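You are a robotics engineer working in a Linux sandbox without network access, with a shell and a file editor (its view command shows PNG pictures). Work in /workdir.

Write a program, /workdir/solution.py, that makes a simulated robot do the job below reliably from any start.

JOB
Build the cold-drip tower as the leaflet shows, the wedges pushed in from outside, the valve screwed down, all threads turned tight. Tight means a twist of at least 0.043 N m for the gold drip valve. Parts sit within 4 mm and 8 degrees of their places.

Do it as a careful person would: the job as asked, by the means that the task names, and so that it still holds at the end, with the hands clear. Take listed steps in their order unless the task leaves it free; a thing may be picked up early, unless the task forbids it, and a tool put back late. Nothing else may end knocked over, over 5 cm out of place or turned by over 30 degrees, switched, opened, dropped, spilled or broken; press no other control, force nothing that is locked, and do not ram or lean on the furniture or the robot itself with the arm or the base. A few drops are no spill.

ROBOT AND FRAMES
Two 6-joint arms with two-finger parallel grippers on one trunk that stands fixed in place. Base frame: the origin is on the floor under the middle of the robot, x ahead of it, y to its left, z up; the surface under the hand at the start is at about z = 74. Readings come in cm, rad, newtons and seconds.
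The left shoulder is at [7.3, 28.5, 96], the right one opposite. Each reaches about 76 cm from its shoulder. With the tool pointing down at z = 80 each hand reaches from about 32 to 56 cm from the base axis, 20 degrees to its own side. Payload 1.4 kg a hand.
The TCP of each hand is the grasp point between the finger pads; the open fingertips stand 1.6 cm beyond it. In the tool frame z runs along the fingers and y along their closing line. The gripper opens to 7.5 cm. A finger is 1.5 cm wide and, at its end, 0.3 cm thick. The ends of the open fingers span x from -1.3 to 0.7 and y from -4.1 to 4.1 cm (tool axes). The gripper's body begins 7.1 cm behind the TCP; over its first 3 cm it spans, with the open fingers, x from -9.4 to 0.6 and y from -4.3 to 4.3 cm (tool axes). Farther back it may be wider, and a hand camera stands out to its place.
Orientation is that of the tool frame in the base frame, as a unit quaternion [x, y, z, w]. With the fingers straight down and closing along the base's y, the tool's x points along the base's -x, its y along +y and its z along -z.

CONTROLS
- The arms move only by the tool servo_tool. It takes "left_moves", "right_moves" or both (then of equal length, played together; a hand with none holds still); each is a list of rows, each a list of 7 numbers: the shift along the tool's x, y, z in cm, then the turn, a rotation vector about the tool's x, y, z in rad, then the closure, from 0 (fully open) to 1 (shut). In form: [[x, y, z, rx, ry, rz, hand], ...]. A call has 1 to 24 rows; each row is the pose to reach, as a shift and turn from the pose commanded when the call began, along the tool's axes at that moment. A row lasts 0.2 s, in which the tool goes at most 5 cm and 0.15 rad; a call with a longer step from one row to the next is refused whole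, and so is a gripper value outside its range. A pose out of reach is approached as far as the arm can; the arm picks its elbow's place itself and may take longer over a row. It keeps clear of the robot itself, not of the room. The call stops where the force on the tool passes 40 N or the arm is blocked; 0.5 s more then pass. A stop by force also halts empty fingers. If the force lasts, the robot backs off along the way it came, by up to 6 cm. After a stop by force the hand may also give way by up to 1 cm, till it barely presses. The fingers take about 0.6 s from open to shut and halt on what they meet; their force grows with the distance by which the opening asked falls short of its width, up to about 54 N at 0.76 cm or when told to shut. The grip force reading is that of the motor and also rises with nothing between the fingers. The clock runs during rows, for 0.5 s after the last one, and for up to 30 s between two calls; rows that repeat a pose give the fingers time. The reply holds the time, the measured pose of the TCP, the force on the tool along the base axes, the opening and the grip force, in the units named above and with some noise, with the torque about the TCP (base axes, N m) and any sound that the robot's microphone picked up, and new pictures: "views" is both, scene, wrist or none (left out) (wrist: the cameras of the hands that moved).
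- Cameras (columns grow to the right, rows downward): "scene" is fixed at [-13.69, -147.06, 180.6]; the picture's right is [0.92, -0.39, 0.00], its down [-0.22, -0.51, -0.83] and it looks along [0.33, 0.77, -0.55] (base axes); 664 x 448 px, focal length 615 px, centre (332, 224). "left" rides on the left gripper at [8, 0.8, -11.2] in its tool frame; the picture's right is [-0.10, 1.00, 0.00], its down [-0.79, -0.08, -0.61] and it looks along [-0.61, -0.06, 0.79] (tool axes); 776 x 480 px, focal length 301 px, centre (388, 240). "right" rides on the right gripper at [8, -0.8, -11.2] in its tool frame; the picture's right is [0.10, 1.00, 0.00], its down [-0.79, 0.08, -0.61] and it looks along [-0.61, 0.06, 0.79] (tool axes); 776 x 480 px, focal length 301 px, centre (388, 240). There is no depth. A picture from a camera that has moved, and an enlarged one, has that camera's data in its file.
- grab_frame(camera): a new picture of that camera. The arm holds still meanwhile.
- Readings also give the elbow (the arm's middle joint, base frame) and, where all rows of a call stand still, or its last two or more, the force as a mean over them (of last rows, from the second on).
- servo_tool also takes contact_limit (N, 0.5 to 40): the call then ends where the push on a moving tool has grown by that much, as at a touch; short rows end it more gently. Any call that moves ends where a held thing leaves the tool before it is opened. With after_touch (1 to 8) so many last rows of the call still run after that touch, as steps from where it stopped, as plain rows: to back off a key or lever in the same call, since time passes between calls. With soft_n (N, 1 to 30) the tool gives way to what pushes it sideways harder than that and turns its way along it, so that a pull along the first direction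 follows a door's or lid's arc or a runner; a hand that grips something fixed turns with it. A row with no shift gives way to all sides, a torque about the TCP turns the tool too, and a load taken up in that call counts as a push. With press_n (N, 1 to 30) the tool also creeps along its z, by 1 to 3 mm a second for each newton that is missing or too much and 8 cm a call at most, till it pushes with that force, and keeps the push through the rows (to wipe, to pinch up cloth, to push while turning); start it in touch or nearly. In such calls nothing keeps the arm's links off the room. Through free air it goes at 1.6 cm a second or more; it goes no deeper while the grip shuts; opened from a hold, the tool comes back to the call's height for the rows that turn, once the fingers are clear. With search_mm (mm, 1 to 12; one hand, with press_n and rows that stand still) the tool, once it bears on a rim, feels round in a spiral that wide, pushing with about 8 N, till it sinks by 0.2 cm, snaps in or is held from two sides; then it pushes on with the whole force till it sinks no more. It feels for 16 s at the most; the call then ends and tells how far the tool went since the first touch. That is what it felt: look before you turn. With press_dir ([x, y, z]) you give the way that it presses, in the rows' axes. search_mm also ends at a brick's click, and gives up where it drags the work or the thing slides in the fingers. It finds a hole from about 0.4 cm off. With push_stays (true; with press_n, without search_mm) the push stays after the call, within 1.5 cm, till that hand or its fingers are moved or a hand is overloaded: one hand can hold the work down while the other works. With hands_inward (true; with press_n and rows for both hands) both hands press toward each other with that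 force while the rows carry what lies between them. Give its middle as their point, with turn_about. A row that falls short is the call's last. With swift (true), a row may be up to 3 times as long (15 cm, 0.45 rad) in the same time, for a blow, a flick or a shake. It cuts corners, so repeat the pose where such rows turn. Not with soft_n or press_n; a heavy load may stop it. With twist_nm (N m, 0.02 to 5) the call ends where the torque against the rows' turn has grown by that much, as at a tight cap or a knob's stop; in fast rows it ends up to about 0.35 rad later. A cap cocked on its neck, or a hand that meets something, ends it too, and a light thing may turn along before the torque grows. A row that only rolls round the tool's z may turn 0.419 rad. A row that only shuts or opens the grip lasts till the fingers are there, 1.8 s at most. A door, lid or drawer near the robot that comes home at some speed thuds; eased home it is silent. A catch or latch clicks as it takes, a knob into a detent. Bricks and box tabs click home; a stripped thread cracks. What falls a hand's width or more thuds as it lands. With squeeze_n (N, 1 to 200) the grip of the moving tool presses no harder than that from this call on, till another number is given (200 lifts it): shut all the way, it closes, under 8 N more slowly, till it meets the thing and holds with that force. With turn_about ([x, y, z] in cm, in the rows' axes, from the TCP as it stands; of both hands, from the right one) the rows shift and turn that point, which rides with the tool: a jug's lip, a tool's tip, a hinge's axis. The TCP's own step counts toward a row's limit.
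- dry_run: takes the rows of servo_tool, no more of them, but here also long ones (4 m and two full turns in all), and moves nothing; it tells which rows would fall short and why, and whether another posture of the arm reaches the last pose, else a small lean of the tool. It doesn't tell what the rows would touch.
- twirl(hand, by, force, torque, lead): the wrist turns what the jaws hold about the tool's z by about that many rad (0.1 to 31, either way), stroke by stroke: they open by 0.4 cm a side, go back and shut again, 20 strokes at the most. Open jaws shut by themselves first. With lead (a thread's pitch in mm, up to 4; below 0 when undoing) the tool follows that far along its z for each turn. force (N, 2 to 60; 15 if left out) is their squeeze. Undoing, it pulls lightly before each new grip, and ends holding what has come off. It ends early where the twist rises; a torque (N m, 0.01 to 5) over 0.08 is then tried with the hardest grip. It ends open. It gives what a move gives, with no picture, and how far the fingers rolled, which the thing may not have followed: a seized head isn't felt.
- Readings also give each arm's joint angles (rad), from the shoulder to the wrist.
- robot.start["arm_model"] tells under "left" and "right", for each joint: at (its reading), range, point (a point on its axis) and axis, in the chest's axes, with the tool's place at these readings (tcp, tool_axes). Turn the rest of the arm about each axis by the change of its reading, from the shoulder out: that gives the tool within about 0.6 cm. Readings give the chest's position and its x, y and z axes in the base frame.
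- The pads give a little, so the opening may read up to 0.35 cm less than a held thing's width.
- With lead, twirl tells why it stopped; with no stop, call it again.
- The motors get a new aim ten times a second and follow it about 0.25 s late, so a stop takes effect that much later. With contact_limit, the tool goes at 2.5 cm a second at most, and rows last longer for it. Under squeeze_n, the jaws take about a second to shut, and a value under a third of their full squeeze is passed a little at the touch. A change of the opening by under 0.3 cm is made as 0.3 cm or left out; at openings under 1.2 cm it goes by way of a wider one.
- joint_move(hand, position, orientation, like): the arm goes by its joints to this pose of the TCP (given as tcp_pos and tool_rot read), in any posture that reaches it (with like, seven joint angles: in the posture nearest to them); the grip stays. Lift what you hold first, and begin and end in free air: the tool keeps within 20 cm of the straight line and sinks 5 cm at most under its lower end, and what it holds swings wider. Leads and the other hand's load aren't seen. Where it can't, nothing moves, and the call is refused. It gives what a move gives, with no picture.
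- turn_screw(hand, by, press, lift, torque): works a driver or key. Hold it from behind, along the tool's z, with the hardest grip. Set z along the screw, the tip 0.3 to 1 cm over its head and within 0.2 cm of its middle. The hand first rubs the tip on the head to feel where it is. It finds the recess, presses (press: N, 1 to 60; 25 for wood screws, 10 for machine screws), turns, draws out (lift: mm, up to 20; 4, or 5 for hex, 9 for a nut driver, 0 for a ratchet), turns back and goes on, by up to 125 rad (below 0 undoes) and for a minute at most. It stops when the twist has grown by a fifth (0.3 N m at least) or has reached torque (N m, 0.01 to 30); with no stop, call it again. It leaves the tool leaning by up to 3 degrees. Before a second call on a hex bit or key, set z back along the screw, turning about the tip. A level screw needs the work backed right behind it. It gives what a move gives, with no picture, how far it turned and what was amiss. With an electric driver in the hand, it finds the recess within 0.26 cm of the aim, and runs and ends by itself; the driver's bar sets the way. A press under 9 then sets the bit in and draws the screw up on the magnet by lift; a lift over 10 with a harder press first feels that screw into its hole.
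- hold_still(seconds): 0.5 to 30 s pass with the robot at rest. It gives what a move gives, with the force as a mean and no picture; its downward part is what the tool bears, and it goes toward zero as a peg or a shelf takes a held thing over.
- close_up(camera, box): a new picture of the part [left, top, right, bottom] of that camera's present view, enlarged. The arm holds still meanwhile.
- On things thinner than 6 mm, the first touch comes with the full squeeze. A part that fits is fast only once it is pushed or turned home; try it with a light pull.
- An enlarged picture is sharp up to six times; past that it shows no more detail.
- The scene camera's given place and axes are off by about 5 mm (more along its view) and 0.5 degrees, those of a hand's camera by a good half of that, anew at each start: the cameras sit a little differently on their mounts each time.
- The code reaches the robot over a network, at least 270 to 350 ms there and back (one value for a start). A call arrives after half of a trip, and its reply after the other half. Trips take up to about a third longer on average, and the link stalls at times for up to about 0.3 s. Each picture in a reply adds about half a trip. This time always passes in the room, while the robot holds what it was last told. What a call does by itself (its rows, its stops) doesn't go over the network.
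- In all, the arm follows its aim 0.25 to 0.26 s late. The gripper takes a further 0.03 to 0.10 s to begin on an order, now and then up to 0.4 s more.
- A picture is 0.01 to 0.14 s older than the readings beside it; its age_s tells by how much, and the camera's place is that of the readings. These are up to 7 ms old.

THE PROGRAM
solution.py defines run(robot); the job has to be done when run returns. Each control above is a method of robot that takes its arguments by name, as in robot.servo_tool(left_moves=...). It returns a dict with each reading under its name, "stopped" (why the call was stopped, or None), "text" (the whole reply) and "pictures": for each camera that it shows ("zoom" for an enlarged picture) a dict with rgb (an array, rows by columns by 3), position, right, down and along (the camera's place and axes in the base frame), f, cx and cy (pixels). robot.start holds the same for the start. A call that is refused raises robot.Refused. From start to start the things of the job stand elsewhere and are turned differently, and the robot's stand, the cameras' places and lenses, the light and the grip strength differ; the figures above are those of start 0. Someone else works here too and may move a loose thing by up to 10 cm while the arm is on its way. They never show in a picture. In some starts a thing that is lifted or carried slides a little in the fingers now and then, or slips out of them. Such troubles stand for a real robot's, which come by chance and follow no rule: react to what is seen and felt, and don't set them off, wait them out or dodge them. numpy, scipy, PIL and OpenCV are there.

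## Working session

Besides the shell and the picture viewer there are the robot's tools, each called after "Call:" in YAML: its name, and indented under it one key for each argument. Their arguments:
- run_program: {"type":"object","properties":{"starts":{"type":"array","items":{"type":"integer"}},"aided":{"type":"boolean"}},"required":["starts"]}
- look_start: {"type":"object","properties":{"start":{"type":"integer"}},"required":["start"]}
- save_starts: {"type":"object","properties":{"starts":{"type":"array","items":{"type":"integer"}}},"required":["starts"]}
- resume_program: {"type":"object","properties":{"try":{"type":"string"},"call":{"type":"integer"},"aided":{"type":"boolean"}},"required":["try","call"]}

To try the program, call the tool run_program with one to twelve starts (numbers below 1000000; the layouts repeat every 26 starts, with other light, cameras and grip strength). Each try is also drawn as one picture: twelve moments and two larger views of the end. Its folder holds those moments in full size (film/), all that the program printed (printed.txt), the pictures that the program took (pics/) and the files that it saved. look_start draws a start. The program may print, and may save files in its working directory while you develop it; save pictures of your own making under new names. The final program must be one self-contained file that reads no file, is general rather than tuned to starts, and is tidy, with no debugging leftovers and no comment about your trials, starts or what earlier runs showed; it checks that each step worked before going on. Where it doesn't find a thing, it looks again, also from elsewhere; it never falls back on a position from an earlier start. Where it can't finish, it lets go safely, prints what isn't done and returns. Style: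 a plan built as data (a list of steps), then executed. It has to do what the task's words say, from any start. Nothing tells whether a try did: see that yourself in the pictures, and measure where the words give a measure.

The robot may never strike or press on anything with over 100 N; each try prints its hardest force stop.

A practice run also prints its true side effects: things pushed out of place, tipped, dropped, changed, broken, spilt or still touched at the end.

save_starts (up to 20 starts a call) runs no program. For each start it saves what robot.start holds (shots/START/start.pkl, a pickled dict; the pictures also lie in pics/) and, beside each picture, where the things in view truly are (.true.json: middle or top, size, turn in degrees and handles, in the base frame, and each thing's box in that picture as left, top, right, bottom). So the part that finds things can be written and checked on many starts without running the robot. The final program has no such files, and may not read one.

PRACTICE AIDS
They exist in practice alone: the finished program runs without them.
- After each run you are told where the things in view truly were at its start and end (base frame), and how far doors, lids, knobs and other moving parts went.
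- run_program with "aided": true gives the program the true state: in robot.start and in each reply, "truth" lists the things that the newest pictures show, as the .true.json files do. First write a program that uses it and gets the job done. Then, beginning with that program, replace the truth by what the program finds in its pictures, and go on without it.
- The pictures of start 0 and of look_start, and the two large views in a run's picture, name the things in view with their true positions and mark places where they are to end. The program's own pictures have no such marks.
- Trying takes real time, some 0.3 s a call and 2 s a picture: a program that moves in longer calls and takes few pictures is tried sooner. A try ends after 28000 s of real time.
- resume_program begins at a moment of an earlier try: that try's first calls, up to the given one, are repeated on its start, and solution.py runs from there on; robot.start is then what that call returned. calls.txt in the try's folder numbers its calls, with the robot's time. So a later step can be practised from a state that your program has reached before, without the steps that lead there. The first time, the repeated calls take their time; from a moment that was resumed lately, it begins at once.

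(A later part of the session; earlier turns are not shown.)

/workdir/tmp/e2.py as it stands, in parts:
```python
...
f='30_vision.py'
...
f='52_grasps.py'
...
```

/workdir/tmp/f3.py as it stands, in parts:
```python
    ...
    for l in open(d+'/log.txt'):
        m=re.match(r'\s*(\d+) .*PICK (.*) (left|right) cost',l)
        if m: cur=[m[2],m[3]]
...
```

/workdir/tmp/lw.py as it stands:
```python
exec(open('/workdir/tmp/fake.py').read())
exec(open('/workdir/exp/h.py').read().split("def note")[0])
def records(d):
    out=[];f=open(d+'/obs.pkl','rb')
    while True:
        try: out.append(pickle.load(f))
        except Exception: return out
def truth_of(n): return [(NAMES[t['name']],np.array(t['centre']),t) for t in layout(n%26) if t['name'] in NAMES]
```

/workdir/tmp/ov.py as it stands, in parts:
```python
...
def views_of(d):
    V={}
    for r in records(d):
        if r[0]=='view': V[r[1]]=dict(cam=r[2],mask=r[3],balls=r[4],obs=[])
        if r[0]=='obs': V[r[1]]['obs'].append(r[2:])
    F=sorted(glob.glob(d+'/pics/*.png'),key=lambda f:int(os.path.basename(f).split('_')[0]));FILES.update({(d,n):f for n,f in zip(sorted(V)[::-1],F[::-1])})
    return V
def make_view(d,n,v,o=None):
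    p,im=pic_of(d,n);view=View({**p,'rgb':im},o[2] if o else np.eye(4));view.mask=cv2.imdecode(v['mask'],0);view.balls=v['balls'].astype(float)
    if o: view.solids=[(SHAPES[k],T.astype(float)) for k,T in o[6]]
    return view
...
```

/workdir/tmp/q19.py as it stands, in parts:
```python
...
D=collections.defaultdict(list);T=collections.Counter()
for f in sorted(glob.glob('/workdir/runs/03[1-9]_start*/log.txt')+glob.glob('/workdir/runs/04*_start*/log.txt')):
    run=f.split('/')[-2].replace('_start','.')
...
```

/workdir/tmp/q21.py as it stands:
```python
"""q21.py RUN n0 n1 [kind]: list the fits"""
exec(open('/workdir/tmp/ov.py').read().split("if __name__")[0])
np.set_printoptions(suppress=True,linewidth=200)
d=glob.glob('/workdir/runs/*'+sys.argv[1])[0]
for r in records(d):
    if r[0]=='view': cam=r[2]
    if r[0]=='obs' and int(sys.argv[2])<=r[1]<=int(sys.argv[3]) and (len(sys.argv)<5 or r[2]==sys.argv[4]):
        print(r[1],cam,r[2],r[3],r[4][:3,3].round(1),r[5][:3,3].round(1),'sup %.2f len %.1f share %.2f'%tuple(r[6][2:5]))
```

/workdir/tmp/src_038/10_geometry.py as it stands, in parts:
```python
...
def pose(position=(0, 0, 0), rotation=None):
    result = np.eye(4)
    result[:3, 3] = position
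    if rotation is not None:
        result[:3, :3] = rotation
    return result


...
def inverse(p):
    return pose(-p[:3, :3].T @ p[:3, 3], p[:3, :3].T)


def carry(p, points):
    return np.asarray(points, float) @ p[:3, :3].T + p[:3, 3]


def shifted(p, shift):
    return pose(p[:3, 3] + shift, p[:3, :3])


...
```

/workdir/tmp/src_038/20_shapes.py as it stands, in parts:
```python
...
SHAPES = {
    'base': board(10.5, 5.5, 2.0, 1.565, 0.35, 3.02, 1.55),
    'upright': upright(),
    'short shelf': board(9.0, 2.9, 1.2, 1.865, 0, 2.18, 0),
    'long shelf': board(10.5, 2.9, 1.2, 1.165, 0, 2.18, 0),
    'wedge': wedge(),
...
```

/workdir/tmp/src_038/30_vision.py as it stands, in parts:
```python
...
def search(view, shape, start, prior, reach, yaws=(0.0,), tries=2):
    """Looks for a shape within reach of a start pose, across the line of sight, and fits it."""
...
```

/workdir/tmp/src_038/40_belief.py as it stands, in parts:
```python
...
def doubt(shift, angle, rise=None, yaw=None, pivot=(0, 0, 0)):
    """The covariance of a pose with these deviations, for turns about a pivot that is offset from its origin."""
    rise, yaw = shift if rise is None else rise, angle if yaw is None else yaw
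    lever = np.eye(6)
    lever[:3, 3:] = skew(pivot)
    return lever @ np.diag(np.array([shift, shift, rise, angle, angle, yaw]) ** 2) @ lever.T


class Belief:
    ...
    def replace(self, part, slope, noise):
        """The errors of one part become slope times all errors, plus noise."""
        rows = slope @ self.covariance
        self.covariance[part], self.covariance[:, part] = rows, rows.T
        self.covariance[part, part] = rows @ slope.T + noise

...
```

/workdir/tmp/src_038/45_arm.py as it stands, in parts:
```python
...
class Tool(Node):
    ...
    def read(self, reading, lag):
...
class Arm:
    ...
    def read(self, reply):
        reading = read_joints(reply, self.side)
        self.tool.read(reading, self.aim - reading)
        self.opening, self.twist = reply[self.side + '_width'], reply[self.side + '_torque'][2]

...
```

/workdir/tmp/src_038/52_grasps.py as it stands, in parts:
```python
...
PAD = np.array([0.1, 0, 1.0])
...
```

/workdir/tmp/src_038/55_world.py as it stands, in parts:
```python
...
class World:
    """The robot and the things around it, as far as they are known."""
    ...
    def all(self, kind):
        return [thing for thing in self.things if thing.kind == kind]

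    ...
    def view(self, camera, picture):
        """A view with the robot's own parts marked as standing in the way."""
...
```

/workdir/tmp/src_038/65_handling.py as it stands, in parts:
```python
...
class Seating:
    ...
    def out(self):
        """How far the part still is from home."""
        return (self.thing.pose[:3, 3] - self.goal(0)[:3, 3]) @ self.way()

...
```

```bash
cd /workdir && cat src/80_fasteners.py | sed -n 1,32p; grep -nE "left the tool" -B3 -A6 runs/038_start30/log.txt | cut -c1-150 | head -40; sed -n '/STEP carafe/,$p' runs/038_start30/log.txt | grep -E "unsure \[\(|PICK|missing \[\]" | cut -c1-130
```

```text
# ---------------------------------------------------------------- the wedges and the valve

KNOB_SQUEEZE, KNOB_PUSH = 20, 10
PITCH, TIGHT = 0.1, 0.043


def press_wedge(world, name):
    """Squeezes a wedge home between one finger on its head and the other behind the upright."""
    wedge, seat = world.placed[name], SEATS[name]
    costs = np.array([clamping_costs(arm, seat_pose(seat, world.poses()), obstacles(world, wedge)) for arm in world.arms])
    side, number = np.unravel_index(costs.argmin(), costs.shape)
    arm, clamp = world.arms[side], CLAMPS[number]
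    seating = Seating(arm, wedge, seat)
    out = max(seating.out(), 0)
    opening = min(clamp.width + 2 * out + 1.4, FULL_OPENING)
    reach_for(arm, wedge, clamp._replace(tool=shifted(clamp.tool, out * X)), opening)
    arm.grip(0.0, 40)
    wedge.local = wedge.local @ pose(np.clip(out + clamp.width - arm.opening, 0, out) * X)
    wedge.loosen(doubt(0.2, 0.03))
    arm.grip(opening)
    back_away(arm)
    seating.check(0.0)
    if seating.out() > 0.15:
        raise Trouble('the wedge is not home')


def see_to_wedge(world, name):
    """Looks whether a wedge is still home, and presses it back if it has worked loose."""
    wedge = world.placed[name]
    seating = Seating(min(world.arms, key=lambda arm: np.linalg.norm(arm.nominal_shoulder[:3, 3] - wedge.middle)), wedge, SEATS[name])
108- 435  702.5   steer r tool z8.86 [ 0.2  0.5 -0.7] [ 0  1 -7] x0.2 F [-1.1, 0.6, 2.9] w 6.66 :upr96 r:dis63 r:upr100 r:rac100 r:wed- r:spr75 r:bas-
109- 437  705.9   steer r tool z6.12 [ 0.4  0.6 -0.4] [-2  1 -1] x0.2 F [-0.4, 1.5, 2.9] w 6.66  r:car78
110- 439  709.2   steer r tool z3.95 [-0.1  0.5  0.2] [ 0  4 -4] x0.3 F [-0.7, 2.0, 3.7] w 6.66  r:car85
111: 441  715.1 !! servo_tool stopped in row 9 (right hand): the held thing left the tool; the commanded pose is now the measured one None
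112: 442  716.1 TROUBLE the right arm was stopped: stopped in row 9 (right hand): the held thing left the tool; the commanded pose is now the measured
113- 454  726.8   searched right [ 30. -30. 102.] missing ['carafe'] unsure []
114- 463  726.8   searched scene [ 16. -11. 191.] missing ['carafe'] unsure []
115- 476  755.0   searched scene [ 16. -11. 191.] missing ['carafe'] unsure []
116- 484  764.0   searched left [ 22.  46. 107.] missing ['carafe'] unsure []
117- 493  772.0   searched right [ 23. -46. 106.] missing ['carafe'] unsure []
118- 505  780.0   searched left [ 23.  30. 100.] missing ['carafe'] unsure []
--
235-1522 1961.9   searched left [ 31.  39. 109.] missing ['carafe'] unsure []
236-1529 1973.0   searched right [ 32. -39. 108.] missing ['carafe'] unsure []
237-1538 1980.6   searched left [ 34.  19. 106.] missing ['carafe'] unsure []
238:1539 1989.8 !! servo_tool stopped in row 10 (right hand): the held thing left the tool; the commanded pose is now the measured one None
239:1540 1990.8 TROUBLE the right arm was stopped: stopped in row 10 (right hand): the held thing left the tool; the commanded pose is now the measure
240-1550 2001.6   searched right [ 31. -32. 116.] missing ['carafe'] unsure []
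241-1561 2001.6   searched scene [ 17. -11. 191.] missing ['carafe'] unsure []
242-1575 2025.5   searched scene [ 17. -11. 191.] missing ['carafe'] unsure []
243-1583 2036.8   searched left [ 22.  47. 107.] missing ['carafe'] unsure []
244-1592 2045.0   searched right [ 23. -46. 106.] missing ['carafe'] unsure []
245-1604 2053.0   searched left [ 23.  31. 101.] missing ['carafe'] unsure []
 425  682.0 PICK carafe right cost 1.19 tilt 15 [ 28.86 -28.48  77.1 ]
2392 2991.6   searched right [ 31. -20. 113.] missing ['carafe'] unsure [('carafe', [39.0, 26.0])]
2403 2991.6   searched scene [ 17. -11. 191.] missing ['carafe'] unsure [('carafe', [39.0, 26.0])]
2403 2991.6 PICK carafe left cost 2.52 tilt 30 [39.08 25.92 77.1 ]
```

```bash
cd /workdir && cat > tmp/q24.py <<'E'
"""all slips: widths and heights around them"""
exec(open('/workdir/tmp/lw.py').read())
for d in sorted(glob.glob('/workdir/runs/0[234]*_start*')):
    if not os.path.exists(d+'/log.txt') or 'left the tool' not in open(d+'/log.txt').read() or d.split('/')[-1]<(sys.argv+['0'])[1]: continue
    R=[r for r in records(d) if r[0]=='call'];L=open(d+'/log.txt').read().split('\n')
    for i,r in enumerate(R):
        s=r[4].get('stopped') or ''
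        if 'left the tool' in s:
            side='left' if 'left hand' in s else 'right';k=side=='right';g=max(j for j in range(i) if R[j][3].get('squeeze_n'))
            pk=[l for l in L if ' PICK ' in l and int(l[:4])<=r[1]][-1].split('PICK')[1].split(side)[0]
            print(d.split('/')[-1],r[1],pk,'sq',R[g][3]['squeeze_n'],'t+%.0f'%(r[4]['time']-R[g][4]['time']),'rise %.1f'%(r[6][k][2,3]-R[g][6][k][2,3]),'w',[x[4][side+'_width'] for x in R[i-1:i+4]],'ff',[x[4][side+'_finger_force'] for x in R[i-1:i+4]],[x[4].get('sound') for x in R[i:i+2] if x[4].get('sound')])
E
python3 tmp/q24.py; grep -n "def has_lost_hold" -A6 src/45_arm.py; grep -n "def grip" -A22 src/45_arm.py;  grep -n "was stopped" -B12 -A8 src/45_arm.py
```

```text
031_start5 672  long shelf  sq 45 t+3 rise 3.2 w [5.7, 1.22, 0.06, 0.06, 0.06] ff [40.4, 0.1, 0.1, 0.1, 0.0] []
035_start18 554  short shelf  sq 45 t+5 rise 6.8 w [5.78, 1.84, 0.0, 0.0, 0.0] ff [41.5, 0.0, 23.8, 24.8, 24.6] []
038_start30 441  carafe  sq 25 t+3 rise 3.2 w [4.86, 3.26, 3.26, 3.26, 3.26] ff [26.3, 22.5, 22.6, 22.4, 22.5] []
038_start30 1539  carafe  sq 25 t+1278 rise 20.4 w [3.26, 0.0, 0.0, 0.0, 0.0] ff [22.5, 40.6, 40.8, 40.9, 40.9] []
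038_start31 313  dish  sq 25 t+3 rise 2.7 w [5.68, 3.7, 1.72, 0.0, 0.0] ff [21.9, 0.1, 0.1, 31.5, 30.9] []
038_start31 1081  valve  sq 25 t+4 rise 3.0 w [2.44, 0.0, 0.0, 0.0, 0.0] ff [22.3, 44.7, 44.7, 44.7, 44.8] []
038_start35 1158  blue glass  sq 25 t+93 rise 23.1 w [5.48, 1.73, 0.0, 0.0, 0.0] ff [23.3, 0.1, 26.5, 26.3, 27.1] []
038_start38 464  collar  sq 25 t+3 rise 3.0 w [4.64, 2.65, 0.48, 0.0, 0.0] ff [21.3, 0.0, 0.2, 22.3, 22.4] []
194:    def has_lost_hold(self):
195-        return self.held is not None and self.opening < self.hold.width * 0.7 - 0.2
196-
197-    def follow(self, path, free=True):
198-        """Moves through rows of true joint angles; in free air it learns the joints' friction from the move."""
199-        if np.isnan(path).any():
200-            raise Trouble(f'the {self.side} arm cannot reach there')
267:    def grip(self, opening, squeeze=None):
268-        """Sets the fingers' opening; with a squeeze, they shut until they hold with that force."""
269-        self.closure = 1.0 if squeeze else float(np.clip(1 - opening / FULL_OPENING, 0, 1))
270-        self.send([self.resting_aim()] * (7 if squeeze else 4), **({'squeeze_n': squeeze} if squeeze else {}))
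271-
272-
273-SUBSETS = np.array(list(itertools.product((0, 1), repeat=6)))[1:]
274-
275-
276-def row_lengths(joints, shift, angle):
277-    """The steps between rows of joint angles, as multiples of an allowed shift or turn of the tool."""
278-    tools = chain(joints)[:, 6]
279-    shifts = np.linalg.norm(np.diff(tools[:, :3, 3], axis=0), axis=1)
280-    cosines = ((tools[1:, :3, :3] * tools[:-1, :3, :3]).sum((1, 2)) - 1) / 2
281-    return np.maximum(shifts / shift, np.arccos(np.clip(cosines, -1, 1)) / angle)
282-
283-
284-def eased(rows):
285-    """Shares of a way that takes about that many rows at full speed, as a column."""
286-    count = int(np.ceil(rows)) + 2
287-    speeds = np.minimum(np.minimum(np.arange(1, count + 1), np.arange(count, 0, -1)), 3)
288-    return (np.cumsum(speeds) / speeds.sum())[:, None]
178-        counts = np.ceil(row_lengths(aims, 4.8, 0.145) + 1e-9).astype(int)
179-        aims = np.vstack([np.linspace(a, b, n + 1)[1:] for a, b, n in zip(aims, aims[1:], counts)])
180-        for batch in np.array_split(aims, int(np.ceil(len(aims) / self.MOST_ROWS))):
181-            moves = inverse(chain(self.aim)[0, 6]) @ chain(batch)[:, 6]
182-            rows = [[*move[:3, 3].tolist(), *turn_of(move[:3, :3]).tolist(), self.closure] for move in moves]
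183-            self.aim = batch[-1]
184-            reply = self.world.call('servo_tool', **{self.side + '_moves': rows}, **options)
185-            lag = self.aim - self.tool.reading
186-            strain = np.abs(lag - np.clip(lag, *self.friction(self.tool.reading))).max()
187-            if reply['stopped'] or strain > 0.055:
188-                self.resync()
189-            if reply['stopped'] or strain > 0.18:
190:                raise Trouble(f"the {self.side} arm was stopped: {reply['stopped'] or 'it was held back'}")
191-            if self.has_lost_hold():
192-                raise Trouble(f'the {self.held.kind} has left the fingers')
193-
194-    def has_lost_hold(self):
195-        return self.held is not None and self.opening < self.hold.width * 0.7 - 0.2
196-
197-    def follow(self, path, free=True):
198-        """Moves through rows of true joint angles; in free air it learns the joints' friction from the move."""
```

```bash
cd /workdir && sed -n '/STEP blue glass/,$p' runs/038_start35/log.txt | cut -c1-175 | head -19; sed -n 1,52p src/52_grasps.py | grep -vE '^\s*$' | sed -n 8,60p | cut -c1-200
```

```text
1090 1736.7 STEP blue glass
1090 1736.7 PICK blue glass right cost 0.22 tilt 30 [ 35.64 -49.57  77.75]
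1098 1753.0   steer r tool z10.37 [-0.1 -0.1 -1.3] [-4  3 -1] x0.3 F [0.2, 1.7, 2.9] w 7.1  r:sta99 r:val85 r:blu64 r:blu59
1100 1756.5   steer r tool z7.72 [ 0.6 -0.3  1. ] [-7 -1 -2] x0.4 F [1.1, 0.3, 3.3] w 7.1  r:blu59
1102 1759.7   steer r tool z6.01 [-0.  -0.3 -1. ] [-2  4 -3] x0.6 F [-4.6, 2.9, 1.7] w 7.1  r:blu58
1105 1765.4   held [ 0.34 -0.25  0.92  6.    0.16  2.61] w 5.51
1105 1765.4 PLACE blue glass
1119 1794.1   cams [[27.0, -7.0, 110.0], [17.0, 21.0, 102.0]]
1122 1799.5   steer r blue glass z24.58 [-16.1  -2.5  -7.6] [13 54  2] x5.4 F [-4.8, -9.4, -4.3] w 5.48  r:lon64 r:blu25! r:blu23! r:blu26! l:lon88 l:blu19! l:blu26! l:blu21!
1125 1803.8   steer r blue glass z24.33 [  5.5 -12.2  -5.7] [51 35  6] x4.0 F [5.6, 8.0, 6.6] w 5.48  r:lon80 r:blu18! r:blu21! r:blu30! l:lon89 l:blu12! l:blu19! l:blu21!
1128 1808.4   steer r blue glass z24.37 [ 3.4 -9.8 -6. ] [ 4  0 26] x3.2 F [3.8, 6.8, 2.5] w 5.48  r:lon79 r:blu20! r:blu19! r:blu30! l:lon86 l:blu11! l:blu19! l:blu23!
1131 1812.6   steer r blue glass z24.36 [ -1.3 -13.5 -19. ] [-70  23  -2] x9.5 F [4.4, 7.2, 7.7] w 5.48  r:lon56 r:blu22! r:blu26! r:blu27! l:lon70 l:blu10! l:blu14! l:blu23!
1134 1817.1   steer r blue glass z23.66 [ -6.1 -27.2 -10.4] [24 48  6] x18.3 F [-1.3, -0.8, 4.6] w 5.48  r:lon72 r:blu24! r:blu24! r:blu31! l:lon78 l:blu13! l:blu22! l:blu21!
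1137 1822.0   steer r blue glass z24.14 [ -4.  -23.5 -14.6] [-65  33 -12] x16.0 F [5.4, 6.9, 4.9] w 5.48  r:lon57 r:blu26! r:blu28! r:blu27! l:lon73 l:blu12! l:blu19! l:blu17!
1141 1827.8   steer r blue glass z24.30 [-10.2 -17.2 -16. ] [-70  41  -5] x11.8 F [0.6, 0.9, 1.4] w 5.48  r:lon68 r:blu22! r:blu28! r:blu26! l:lon74 l:blu8! l:blu16! l:blu27!
1145 1833.4   steer r blue glass z24.21 [-11.7 -16.1 -15.1] [-69  41  -5] x11.1 F [0.0, 0.7, 0.0] w 5.48  r:lon72 r:blu22! r:blu27! r:blu28! l:lon76 l:blu7! l:blu17! l:blu22!
1149 1839.0   steer r blue glass z24.13 [-11.8 -15.  -14.4] [-67  44  -7] x10.3 F [0.8, -0.6, -0.1] w 5.48  r:lon65 r:blu23! r:blu22! r:blu27! l:lon77 l:blu5! l:blu15! l:blu21
1153 1844.5   steer r blue glass z24.10 [-12.5 -14.3 -14.2] [-67  44   0] x9.8 F [-0.2, 1.3, 0.1] w 5.48  r:lon71 r:blu28! r:blu26! r:blu31! l:lon75 l:blu6! l:blu16! l:blu22!
1157 1850.2   steer r blue glass z24.08 [-12.4 -13.8 -14. ] [-66  44  -2] x9.5 F [-0.1, 1.1, 1.1] w 5.48  r:lon71 r:blu26! r:blu23! r:blu31! l:lon74 l:blu8! l:blu15! l:blu18!
def pinch(point, heading, tilt, width, cost=0.0):
    axes = tool_axes(heading * DEG, tilt * DEG)
    return Grasp(pose(point - axes @ PAD, axes), width, cost)
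def pinches(lowest, width, tilts=BACK_TILTS + TILTS, x=0.0, headings=(0,), cost=0.0):
    """Grasps whose fingertips come down to a height on the part; those that show it from aside are preferred."""
    return [pinch((x, 0, lowest + 0.6 * np.cos(tilt * DEG) + 0.55 * np.sin(abs(tilt) * DEG)), heading, tilt, width,
                  cost + abs(tilt - 25) / 100) for tilt in tilts for heading in headings]
def slot_pinches(lowest, width, tilts, x, cost=0.0):
    """Grasps along a board with one fingertip in a slot."""
    return [grasp._replace(spare=0.8) for grasp in pinches(lowest, width, tilts, x, (90, -90), cost)]
GRASPS = {
    'base': slot_pinches(0.7, 2.63, TILTS[1:7], x=9.19),
    'upright': [pinch((0, 0, height), 90, tilt, 1.2, tilt / 100)
                for height, tilt in ((19.5, 10), (19, 25), (17.5, 40), (16, 55), (14, 70), (13, 85))],
    'short shelf': pinches(0.25, 5.8, (0, 4, 8), x=-4.5) + pinches(0.25, 5.8, (20, 35, 45), x=-3.0)
    + pinches(0.3, 5.8, (47, 50), x=-8.3, cost=0.5) + slot_pinches(0.35, 4.42, (10, 22, 35), x=4.32, cost=2.0),
    'long shelf': pinches(0.25, 5.8, TILTS[:7]) + pinches(0.25, 5.8, TILTS[1:7], x=-3.5, cost=0.3)
    + slot_pinches(0.45, 4.42, (22,), x=4.32, cost=3.0),
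    'wedge': pinches(0.3, 1.6, x=-1.0) + pinches(0.7, 1.6, TILTS[1:7], x=-1.4, headings=(180,), cost=0.6)
    + pinches(1.0, 2.0, TILTS[1:7], x=-1.0, headings=(90, -90), cost=3.0)
    + [grasp._replace(rough=True) for grasp in pinches(0.9, 2.05, (-42, -28, -14, 0, 20, 38, 50), -1.0, range(0, 360, 20), 5.0)],
    'dish': pinches(0.62, 5.8),
    'carafe': pinches(2.3, 5.0),
    'collar': pinches(0.7, 4.8),
    'brewing glass': pinches(3.4, 5.6, TILTS + (60,)),
    'basket': pinches(3.9, 5.6, TILTS + (60,)),
    'spreader': pinches(0.65, 1.56),
    'blue glass': pinches(4.2, 5.6, TILTS + (60,)),
    'lid': pinches(0.8, 5.6),
    'valve': [pinch(KNOB * Z, 0, tilt, 2.6) for tilt in (60, 72, 84, 96, 108, 120, 130, -45, -60, -75, -90)],
}
CLAMPS = pinches(0.95, 3.2, TILTS[1:] + (60,), x=-0.4, headings=(90, -90))
SQUEEZES = {'base': 60, 'upright': 35, 'short shelf': 45, 'long shelf': 45}
```

```bash
cd /workdir && python3 tmp/q21.py 038_start35 1103 1120 'blue glass' | cut -c1-120; python3 tmp/ov.py 038_start35 1105 1109
```

```text
1105 right blue glass False [ 31.7 -36.9  88.5] [ 35.6 -49.5  77. ] sup 0.21 len 60.5 share 0.79
1105 right blue glass False [ 31.7 -36.9  88.5] [ 35.6 -49.5  77. ] sup 0.26 len 61.6 share 0.81
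1105 right blue glass False [ 31.7 -36.9  88.5] [ 35.6 -49.5  77. ] sup 0.26 len 59.8 share 0.78
1111 right blue glass False [ 25.9  -6.2 110.6] [33.1  5.  99.3] sup 0.26 len 61.0 share 0.80
1111 right blue glass False [ 25.9  -6.2 110.6] [33.1  5.  99.3] sup 0.24 len 62.5 share 0.86
1111 right blue glass False [ 25.9  -6.2 110.6] [33.1  5.  99.3] sup 0.26 len 58.4 share 0.72
1115 right blue glass False [ 26.7  -7.1 110.4] [33.7  4.3 99.2] sup 0.33 len 37.2 share 0.49
1115 right blue glass False [ 26.7  -7.1 110.4] [33.7  4.3 99.2] sup 0.26 len 36.2 share 0.48
1115 right blue glass False [ 26.7  -7.1 110.4] [33.7  4.3 99.2] sup 0.28 len 69.3 share 0.88
1118 right blue glass False [ 26.6  -7.  110.3] [33.6  4.4 99. ] sup 0.31 len 37.1 share 0.49
1118 right blue glass False [ 26.6  -7.  110.3] [33.6  4.4 99. ] sup 0.25 len 37.3 share 0.50
1118 right blue glass False [ 26.6  -7.  110.3] [33.6  4.4 99. ] sup 0.26 len 63.7 share 0.80
1119 left blue glass False [ 17.   20.6 102.3] [33.6  4.4 99. ] sup 0.19 len 34.7 share 0.47
1119 left blue glass False [ 17.   20.6 102.3] [33.6  4.4 99. ] sup 0.23 len 41.4 share 0.57
1119 left blue glass False [ 17.   20.6 102.3] [33.6  4.4 99. ] sup 0.21 len 39.5 share 0.59
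```

View /workdir/tmp/v.png

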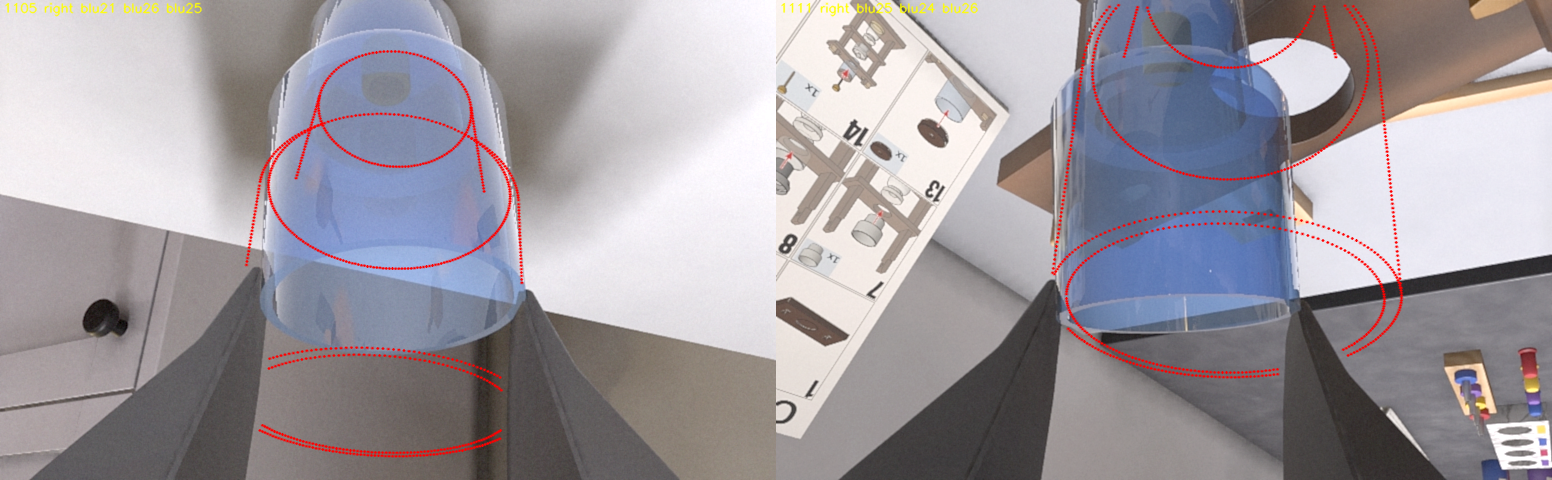

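```bash
cd /workdir
cat > tmp/q25.py <<'E'
exec(open('/workdir/tmp/lw.py').read())
import re,collections
tot=0;out=[];big=[]
for d in sorted(glob.glob('/workdir/runs/03[1-9]_start*')):
    L=open(d+'/log.txt').read().split('\n');O=collections.defaultdict(list);cam={}
    for r in records(d):
        if r[0]=='view': cam[r[1]]=r[2]
        if r[0]=='obs': O[r[1],r[2]].append((r[3],r[6][2]))
    tag=d.split('/')[-1].replace('_start','.');kind=None;hold=None
    for l in L:
        m=re.search(r'PICK (.*) (left|right) cost',l)
        if m: kind,side=m[1],m[2]
        if '   held [' in l:
            hold=int(l[:4]);tot+=1;v=np.array(l.split('[')[1].split(']')[0].split(),float)
            if np.abs(v[:3]).max()>5 and kind!='upright' or np.abs(v[3:]).max()>70: big.append('%s %s %s'%(tag,kind[:5],v.round().astype(int).tolist()))
        if hold and ('  check' in l or 'TROUBLE' in l):
            s=''.join('+' if any(a for a,b in O[n,kind]) else '.' if all(a is None for a,b in O[n,kind]) else 'X' for n in range(hold,int(l[:4])-6) if cam.get(n)==side and O[n,kind])
            if 'X' in s or s[:1]=='.': out.append('%s@%d %s %s'%(tag,hold,kind[:5],re.sub(r'\+{4,}',lambda m:'(%d)'%len(m[0]),s)[:40]))
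            hold=None
print(tot);print(' | '.join(out));print(' | '.join(big))
E
python3 tmp/q25.py | cut -c1-3500
```

```text
682
033.3@210 base (23)X(25)X++X(28) | 033.3@1216 uprig ++X(10) | 033.3@2139 short (22).+.+XXX. | 035.11@805 long  +X(11) | 035.8@628 short (6)X(41) | 036.8@859 brewi (5)X+++.. | 036.8@1523 lid +X(16) | 038.35@377 uprig ++X(7) | 038.35@1105 blue  XXXXXXXXXXXXXX
031.7 wedge [-11, 19, -6, -22, 21, 15] | 038.9 wedge [2, 0, 0, -92, 9, 175]
```

```bash
cd /workdir && cat src/60_hands.py | sed -n 60,107p; grep -n "def travel" -A22 src/50_planning.py; grep -n "def resync" -A10 src/45_arm.py; grep -n "^PAD" src/*.py
```

```text
        for arm in world.arms:
            joints = lookout(arm, *spot)
            if number < least or world.missing():
                make_room(arm, joints)
                if space_for(arm).clearance(joints)[0] > 2.5:
                    travel(arm, joints)
                    world.search_with(arm.camera)


def look_again(world, kind, attempt):
    """Looks for a lost thing: first from where the cameras are, then from the lookouts."""
    if attempt:
        return search_from_lookouts(world)
    spot = world.last_seen.get(kind, np.zeros(3))
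    for camera in sorted([arm.camera for arm in world.arms], key=lambda eye: np.linalg.norm(eye.pose[:3, 3] - spot))[:1] + [world.scene]:
        if kind in world.missing():
            world.search_with(camera)


def find_lost(world):
    """Looks for whatever has left its place, so that nothing is set down on it."""
    for kind, attempt in itertools.product(list(world.last_seen), range(2)):
        if len(world.all(kind)) < KINDS[kind].count:
            look_again(world, kind, attempt)


def assume_rest(world):
    """A rest that does not show is taken to lie square under the raised shelves."""
    raised = [thing for thing in world.things if thing.kind.endswith('shelf') and thing.pose[2, 3] > TABLE + 0.4]
    if raised:
        where = resting('rest', *np.mean([shelf.middle[:2] for shelf in raised], axis=0), yaw_of(raised[0].pose) + np.pi / 2)
        world.things.append(Thing(world.belief, 'rest', where, resting_doubt('rest', where, 2.0)))
        world.things[-1].certain = True


def survey(world):
    """Finds all things and calibrates the arms on them."""
    for arm in world.arms:
        arm.resync()
        world.find_fingers(arm)
    world.scan(world.picture(world.scene), ['leaflet', 'rack', 'upright'])
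    search_from_lookouts(world, least=2)
    if not world.all('rest'):
        assume_rest(world)
    found = [carry(thing.pose, thing.shape.hull)[:, :2] for thing in world.things if thing.certain and thing.kind != 'leaflet']
    if len(found) < 8:
        raise Trouble('too few of the parts are to be seen')
    world.area = np.percentile(np.vstack(found), (0, 100), axis=0)
165:    def resync(self):
166-        """Makes the commanded pose the read one."""
167-        self.aim = self.tool.reading
168-        here = self.nominal_shoulder @ chain(self.aim)[0, 6]
169-        try:
170-            self.world.call('joint_move', hand=self.side, position=here[:3, 3].tolist(),
171-                            orientation=Rotation.from_matrix(here[:3, :3]).as_quat().tolist())
172-        except self.world.robot.Refused:
173-            pass
174-
175-    def send(self, aims, **options):
src/52_grasps.py:8:PAD = np.array([0.1, 0, 1.0])
```

```bash
cd /workdir && sed -n 1,42p src/60_hands.py; grep -n "def route" -A34 src/50_planning.py; grep -n "def load_of" -A6 src/*.py; grep -n "def glide" -A12 src/45_arm.py
```

```text
# ---------------------------------------------------------------- moving about

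def space_for(arm, without=(), opening=None):
    """The room as it is now, for an arm with what it holds."""
    world = arm.world
    things = {thing: thing.pose for thing in world.things if thing is not arm.held and thing not in without}
    return Space(arm, things, opening, load_of(arm), world.other(arm))


def travel(arm, joints):
    if np.isnan(joints).any():
        raise Trouble(f'the {arm.side} arm cannot reach there')
    try:
        way = space_for(arm).route(joints, 0.08)
    except Blocked:
        back_away(arm, least=7)
        arm.snags.append(arm.tool.outer @ chain(joints)[0, 6])
        way = space_for(arm).route(joints, 0.025)
    for via in way:
        if np.abs(via - arm.joints).max() > 0.03:
            arm.swing_to(via)


def apart(arm, joints, other, other_joints):
    """The least distance between two arms over rows of their joint angles."""
    (centres, radii), (other_centres, other_radii) = arm.balls(joints), other.balls(other_joints)
    return (cdist(np.vstack(centres), np.vstack(other_centres)) - np.tile(radii, len(centres))[:, None]
            - np.tile(other_radii, len(other_centres))).min()


def park(arm):
    travel(arm, np.array([arm.outward * 1.1, -0.3, 0.45, -0.45, 0, 0]))


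def make_room(arm, postures):
    """Parks the other arm if it is near an arm's way to some postures."""
    other, postures = arm.world.other(arm), np.nan_to_num(np.reshape(postures, (-1, 6)))
    if apart(other, other.joints, arm, np.vstack([np.linspace(arm.joints, postures[0], 4)[1:], postures])) < 12:
        park(other)

62:    def route(self, goal, widening):
63-        """Postures to pass on a way to the goal that keeps clear of what is known, and above what may not be.
64-
65-        The room that it keeps grows, from what there is at its ends, at the rate of widening."""
66-        start = self.arm.joints
67-        ends = np.array([start, goal])
68-        room, height = self.clearance(ends) - 0.15, self.height(ends) - 0.3
69-
70-        def clear(path):
71-            away = np.linalg.norm((path[:, None] - ends) * JOINT_LEVERS, axis=2)
72-            return ((self.height(path) >= np.minimum((height + 0.2 * np.maximum(away - 8, 0)).min(1), CRUISING_HEIGHT)).all()
73-                    and (self.clearance(path) >= np.minimum((room + widening * np.maximum(away - 3, 0)).min(1), 2.2)).all())
74-
75-        if self.passable(start, goal, clear):
76-            return [goal]
77-        random, trees = self.arm.world.random, [[(start, None)], [(goal, None)]]
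78-        for attempt in range(450):
79-            if attempt == 40:
80-                for tree in trees:
81-                    tree += self.escapes(tree[0], clear)
82-            grown, other = trees[attempt % 2], trees[1 - attempt % 2]
83-            share, wildness = random.uniform() ** 2, 0.1 + attempt % 150 / 200
84-            near = grown[random.integers(len(grown)) * (attempt > 40)][0]
85-            via = near + share * (other[0][0] - near) + wildness * random.normal(size=6) * (1, 1, 1, 1, 0.5, 1)
86-            via += random.uniform() * np.array([0, -0.7, 0.5, 0, 0, 0])
87-            if self.arm.margin(via[None])[0] < 0.02 or not clear(via[None]):
88-                continue
89-            links = [min(tree, key=lambda node: np.abs(node[0] - via).sum()) for tree in (grown, other)]
90-            if not self.passable(links[0][0], via, clear):
91-                continue
92-            grown.append((via, links[0]))
93-            if self.passable(via, links[1][0], clear):
94-                way = branch(grown[-1])[::-1] + branch(links[1])
95-                return self.shortened(way[::-1] if attempt % 2 else way, clear)
96-        raise Blocked(f'there is no clear way for the {self.arm.side} arm')
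src/50_planning.py:139:def load_of(arm):
src/50_planning.py-140-    """Points of what an arm holds, in its tool's frame."""
src/50_planning.py-141-    return carry(arm.held.local, arm.held.shape.hull) if arm.held else None
229:    def glide(self, goal, speed=4.0, free=True):
230-        """Moves the tool along a straight line, in pieces of which each makes up for the error of the last."""
231-        start, step = self.pose, difference(goal, self.pose)
232-        length = max(np.linalg.norm(step[:3]), 25 * np.linalg.norm(step[3:]))
233-        if self.margin(self.line(start, goal, np.linspace(0.1, 1, 10))).min() < -0.12:
234-            raise Trouble(f'the {self.side} arm cannot reach there')
235-        pieces = int(length / 7) + 1
236-        for share in np.arange(1, pieces + 1) / pieces:
237-            self.follow(self.line(self.pose, nudged(start, step * share), eased(length / pieces / speed / self.ROW_TIME)), free)
238-
239-    def circle(self, centre, angle, rise=0.0, free=True):
240-        """Swings the tool about the upright through a point, as far as the arm can; tells by what angle."""
241-        start, shares = self.pose, eased(abs(angle) / 0.125).ravel()
```

```bash
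cd /workdir && sed -n 33,80p src/80_fasteners.py; cat > tmp/q26.py <<'E'
"""in-hand refit tests on the first picture after each pick"""
exec(open('/workdir/tmp/ov.py').read().split("if __name__")[0])
import re,collections,time
class W: things=[]
def fit(view,sh,where,cov):
    view.source=type('S',(),{'pose':view.camera});return World.fit(W,view,sh,where,cov)[0]
res=collections.defaultdict(list)
for run in sys.argv[1:]:
    d='/workdir/runs/038_start'+run;V=views_of(d);C={r[1]:r for r in records(d) if r[0]=='call'}
    for l in open(d+'/log.txt'):
        m=re.search(r'PICK (.*) (left|right) cost',l)
        if m: kind,side=m[1],m[2]
        if '   held [' not in l or kind not in('upright','carafe','blue glass','brewing glass','basket'): continue
        n=int(l[:4]);o=V[n]['obs'][0];view=make_view(d,n,V[n],o);sh=SHAPES[kind];tool=C[max(k for k in C if k<n)][6][side=='right'];pad=carry(tool,PAD);s=''
        for up in (0,1.2,3.0):
            where=shifted(o[3],up*Z);narrow=fit(view,sh,where,o[5])
            F=[fit(view,sh,shifted(where,-sl*Z),doubt(0.25,0.04,rise=0.4,pivot=pad-where[:3,3])) for sl in np.arange(0.7,3.6,0.7)];b=max(F,key=lambda f:f.support)
            s+=' %d>%d(%.1f)'%(narrow.support*100,b.support*100,np.linalg.norm(carry(b.pose@inverse(o[3]),pad)-pad))
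        res[kind].append(s)
for k in res: print(k,'|'.join(res[k]))
E
time python3 tmp/q26.py 35 26 31 33 38
```

```text
    wedge.loosen(doubt(0.1, 0.02))
    if not seating.look_from_aside() or seating.out() > 0.15:
        press_wedge(world, name)


def screw_down(world):
    """Turns the valve, stroke by stroke, until it sinks no more and the twist has grown.

    The hand pushes down as it turns, so that the glass holds in its shelf until the twist is well over what is due."""
    valve, lid = world.placed['valve'], world.placed['lid']
    _, arm, grasp, span = best_stroke(world.arms, valve.pose, obstacles(world, valve, lid))

    def look():
        view = world.picture(arm.camera, np.vstack([lid.surroundings(1.0), carry(valve.pose, 10 * Z)]))
        if not all([world.follow(view, lid, lenience=0.15), world.follow(view, valve)]):
            raise Trouble('the valve is not to be seen')
        return (inverse(lid.pose @ SEATS['valve'].local) @ valve.pose)[2, 3]

    def stroke():
        knob = carry(valve.pose, KNOB * Z)
        close_on(arm, valve, grasp, KNOB_SQUEEZE)
        try:
            arm.bear_down(KNOB_PUSH)
            angle = -arm.circle(knob, -span, free=False)
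            twists.append(arm.twist)
        finally:
            arm.bear_down(0.0)
        arm.grip(KNOB_OPENING)
        arm.circle(knob, angle, rise=0.5)
        world.placed['base'].loosen(doubt(0.1, 1e-3, rise=1e-3, yaw=0.01))
        valve.loosen(doubt(0.05, 0.01))
        look()
        steer(arm, arm.tool, lambda: valve.pose @ grasp.tool, look, tolerances(0.25, 0.15, 0.03, 0.05), 3)
        return angle

    reach_for(arm, valve, grasp, KNOB_OPENING)
    heights, twists, idle = [look()], [], 0
    while idle < 6 and len(twists) * span < 14 * np.pi:
        due = PITCH * stroke() / (2 * np.pi)
        heights.append(look())
        idle = idle + 1 if heights[-2] - heights[-1] < 0.6 * due else 0
        grown = min(twists[-2:]) - np.median(twists[:-idle - 1] or twists)
        if idle and heights[-1] < 0.0 and (grown > 1.3 * TIGHT or idle > 2):
            return back_away(arm)
    raise Trouble('the valve does not run down its thread')
upright  76>90(1.2) 77>98(1.8) 73>92(1.2)| 99>93(0.4) 96>99(0.0) 84>99(0.1)| 89>93(0.4) 90>92(0.8) 83>94(0.4)| 84>85(0.3) 74>85(0.3) 68>84(0.3)| 70>65(0.3) 60>68(0.2) 48>74(0.3)| 68>68(3.3) 58>64(0.6) 64>73(2.3)| 73>67(3.6) 65>74(0.1) 55>73(0.2)| 89>90(0.1) 80>90(0.1) 81>89(0.2)| 98>100(0.3) 87>100(0.3) 72>100(0.1)| 100>100(0.0) 87>100(0.1) 81>100(0.1)
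carafe  88>68(0.3) 24>70(0.2) 22>88(0.1)| 94>66(0.4) 29>95(0.1) 18>95(0.1)| 81>58(0.8) 37>81(0.0) 46>80(0.1)| 92>70(0.8) 47>92(0.1) 23>63(0.6)| 87>61(0.4) 29>88(0.0) 26>89(0.0)
brewing glass  58>57(0.1) 25>58(0.1) 32>59(0.1)| 55>53(0.1) 31>55(0.1) 51>54(0.1)| 51>50(0.1) 23>52(0.1) 38>51(0.1)| 68>58(0.3) 30>70(0.1) 35>69(0.1)| 55>44(0.3) 27>53(0.3) 26>54(0.3)
basket  66>58(0.2) 37>65(0.1) 20>66(0.0)| 86>66(0.2) 27>86(0.1) 30>86(0.2)| 64>61(0.1) 43>64(0.1) 22>64(0.0)| 61>61(0.1) 42>64(0.2) 16>61(0.1)| 68>63(0.1) 34>68(0.1) 13>68(0.1)
blue glass  21>57(2.5) 13>58(2.6) 13>36(2.4)| 72>50(0.2) 32>72(0.0) 24>72(0.0)| 58>36(0.4) 22>63(0.1) 28>65(0.0)| 63>63(0.0) 36>63(0.0) 42>63(0.0)| 62>47(0.5) 33>63(0.1) 42>61(0.1)
real	0m47.269s
user	0m46.547s
sys	0m0.239s
```

```bash
cd /workdir && ls && wc -l src/*.py
```

```text
__pycache__
build.sh
dev.py
exp
pics
runs
shots
solution.py
src
start0
tmp
   112 src/10_geometry.py
    54 src/15_kinematics.py
   211 src/20_shapes.py
   213 src/30_vision.py
   130 src/35_finding.py
   107 src/40_belief.py
   288 src/45_arm.py
   141 src/50_planning.py
   178 src/52_grasps.py
   308 src/55_world.py
   107 src/60_hands.py
   382 src/65_handling.py
    88 src/70_site.py
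    97 src/72_dragging.py
   136 src/75_jobs.py
    77 src/80_fasteners.py
    64 src/90_plan.py
  2693 total
```

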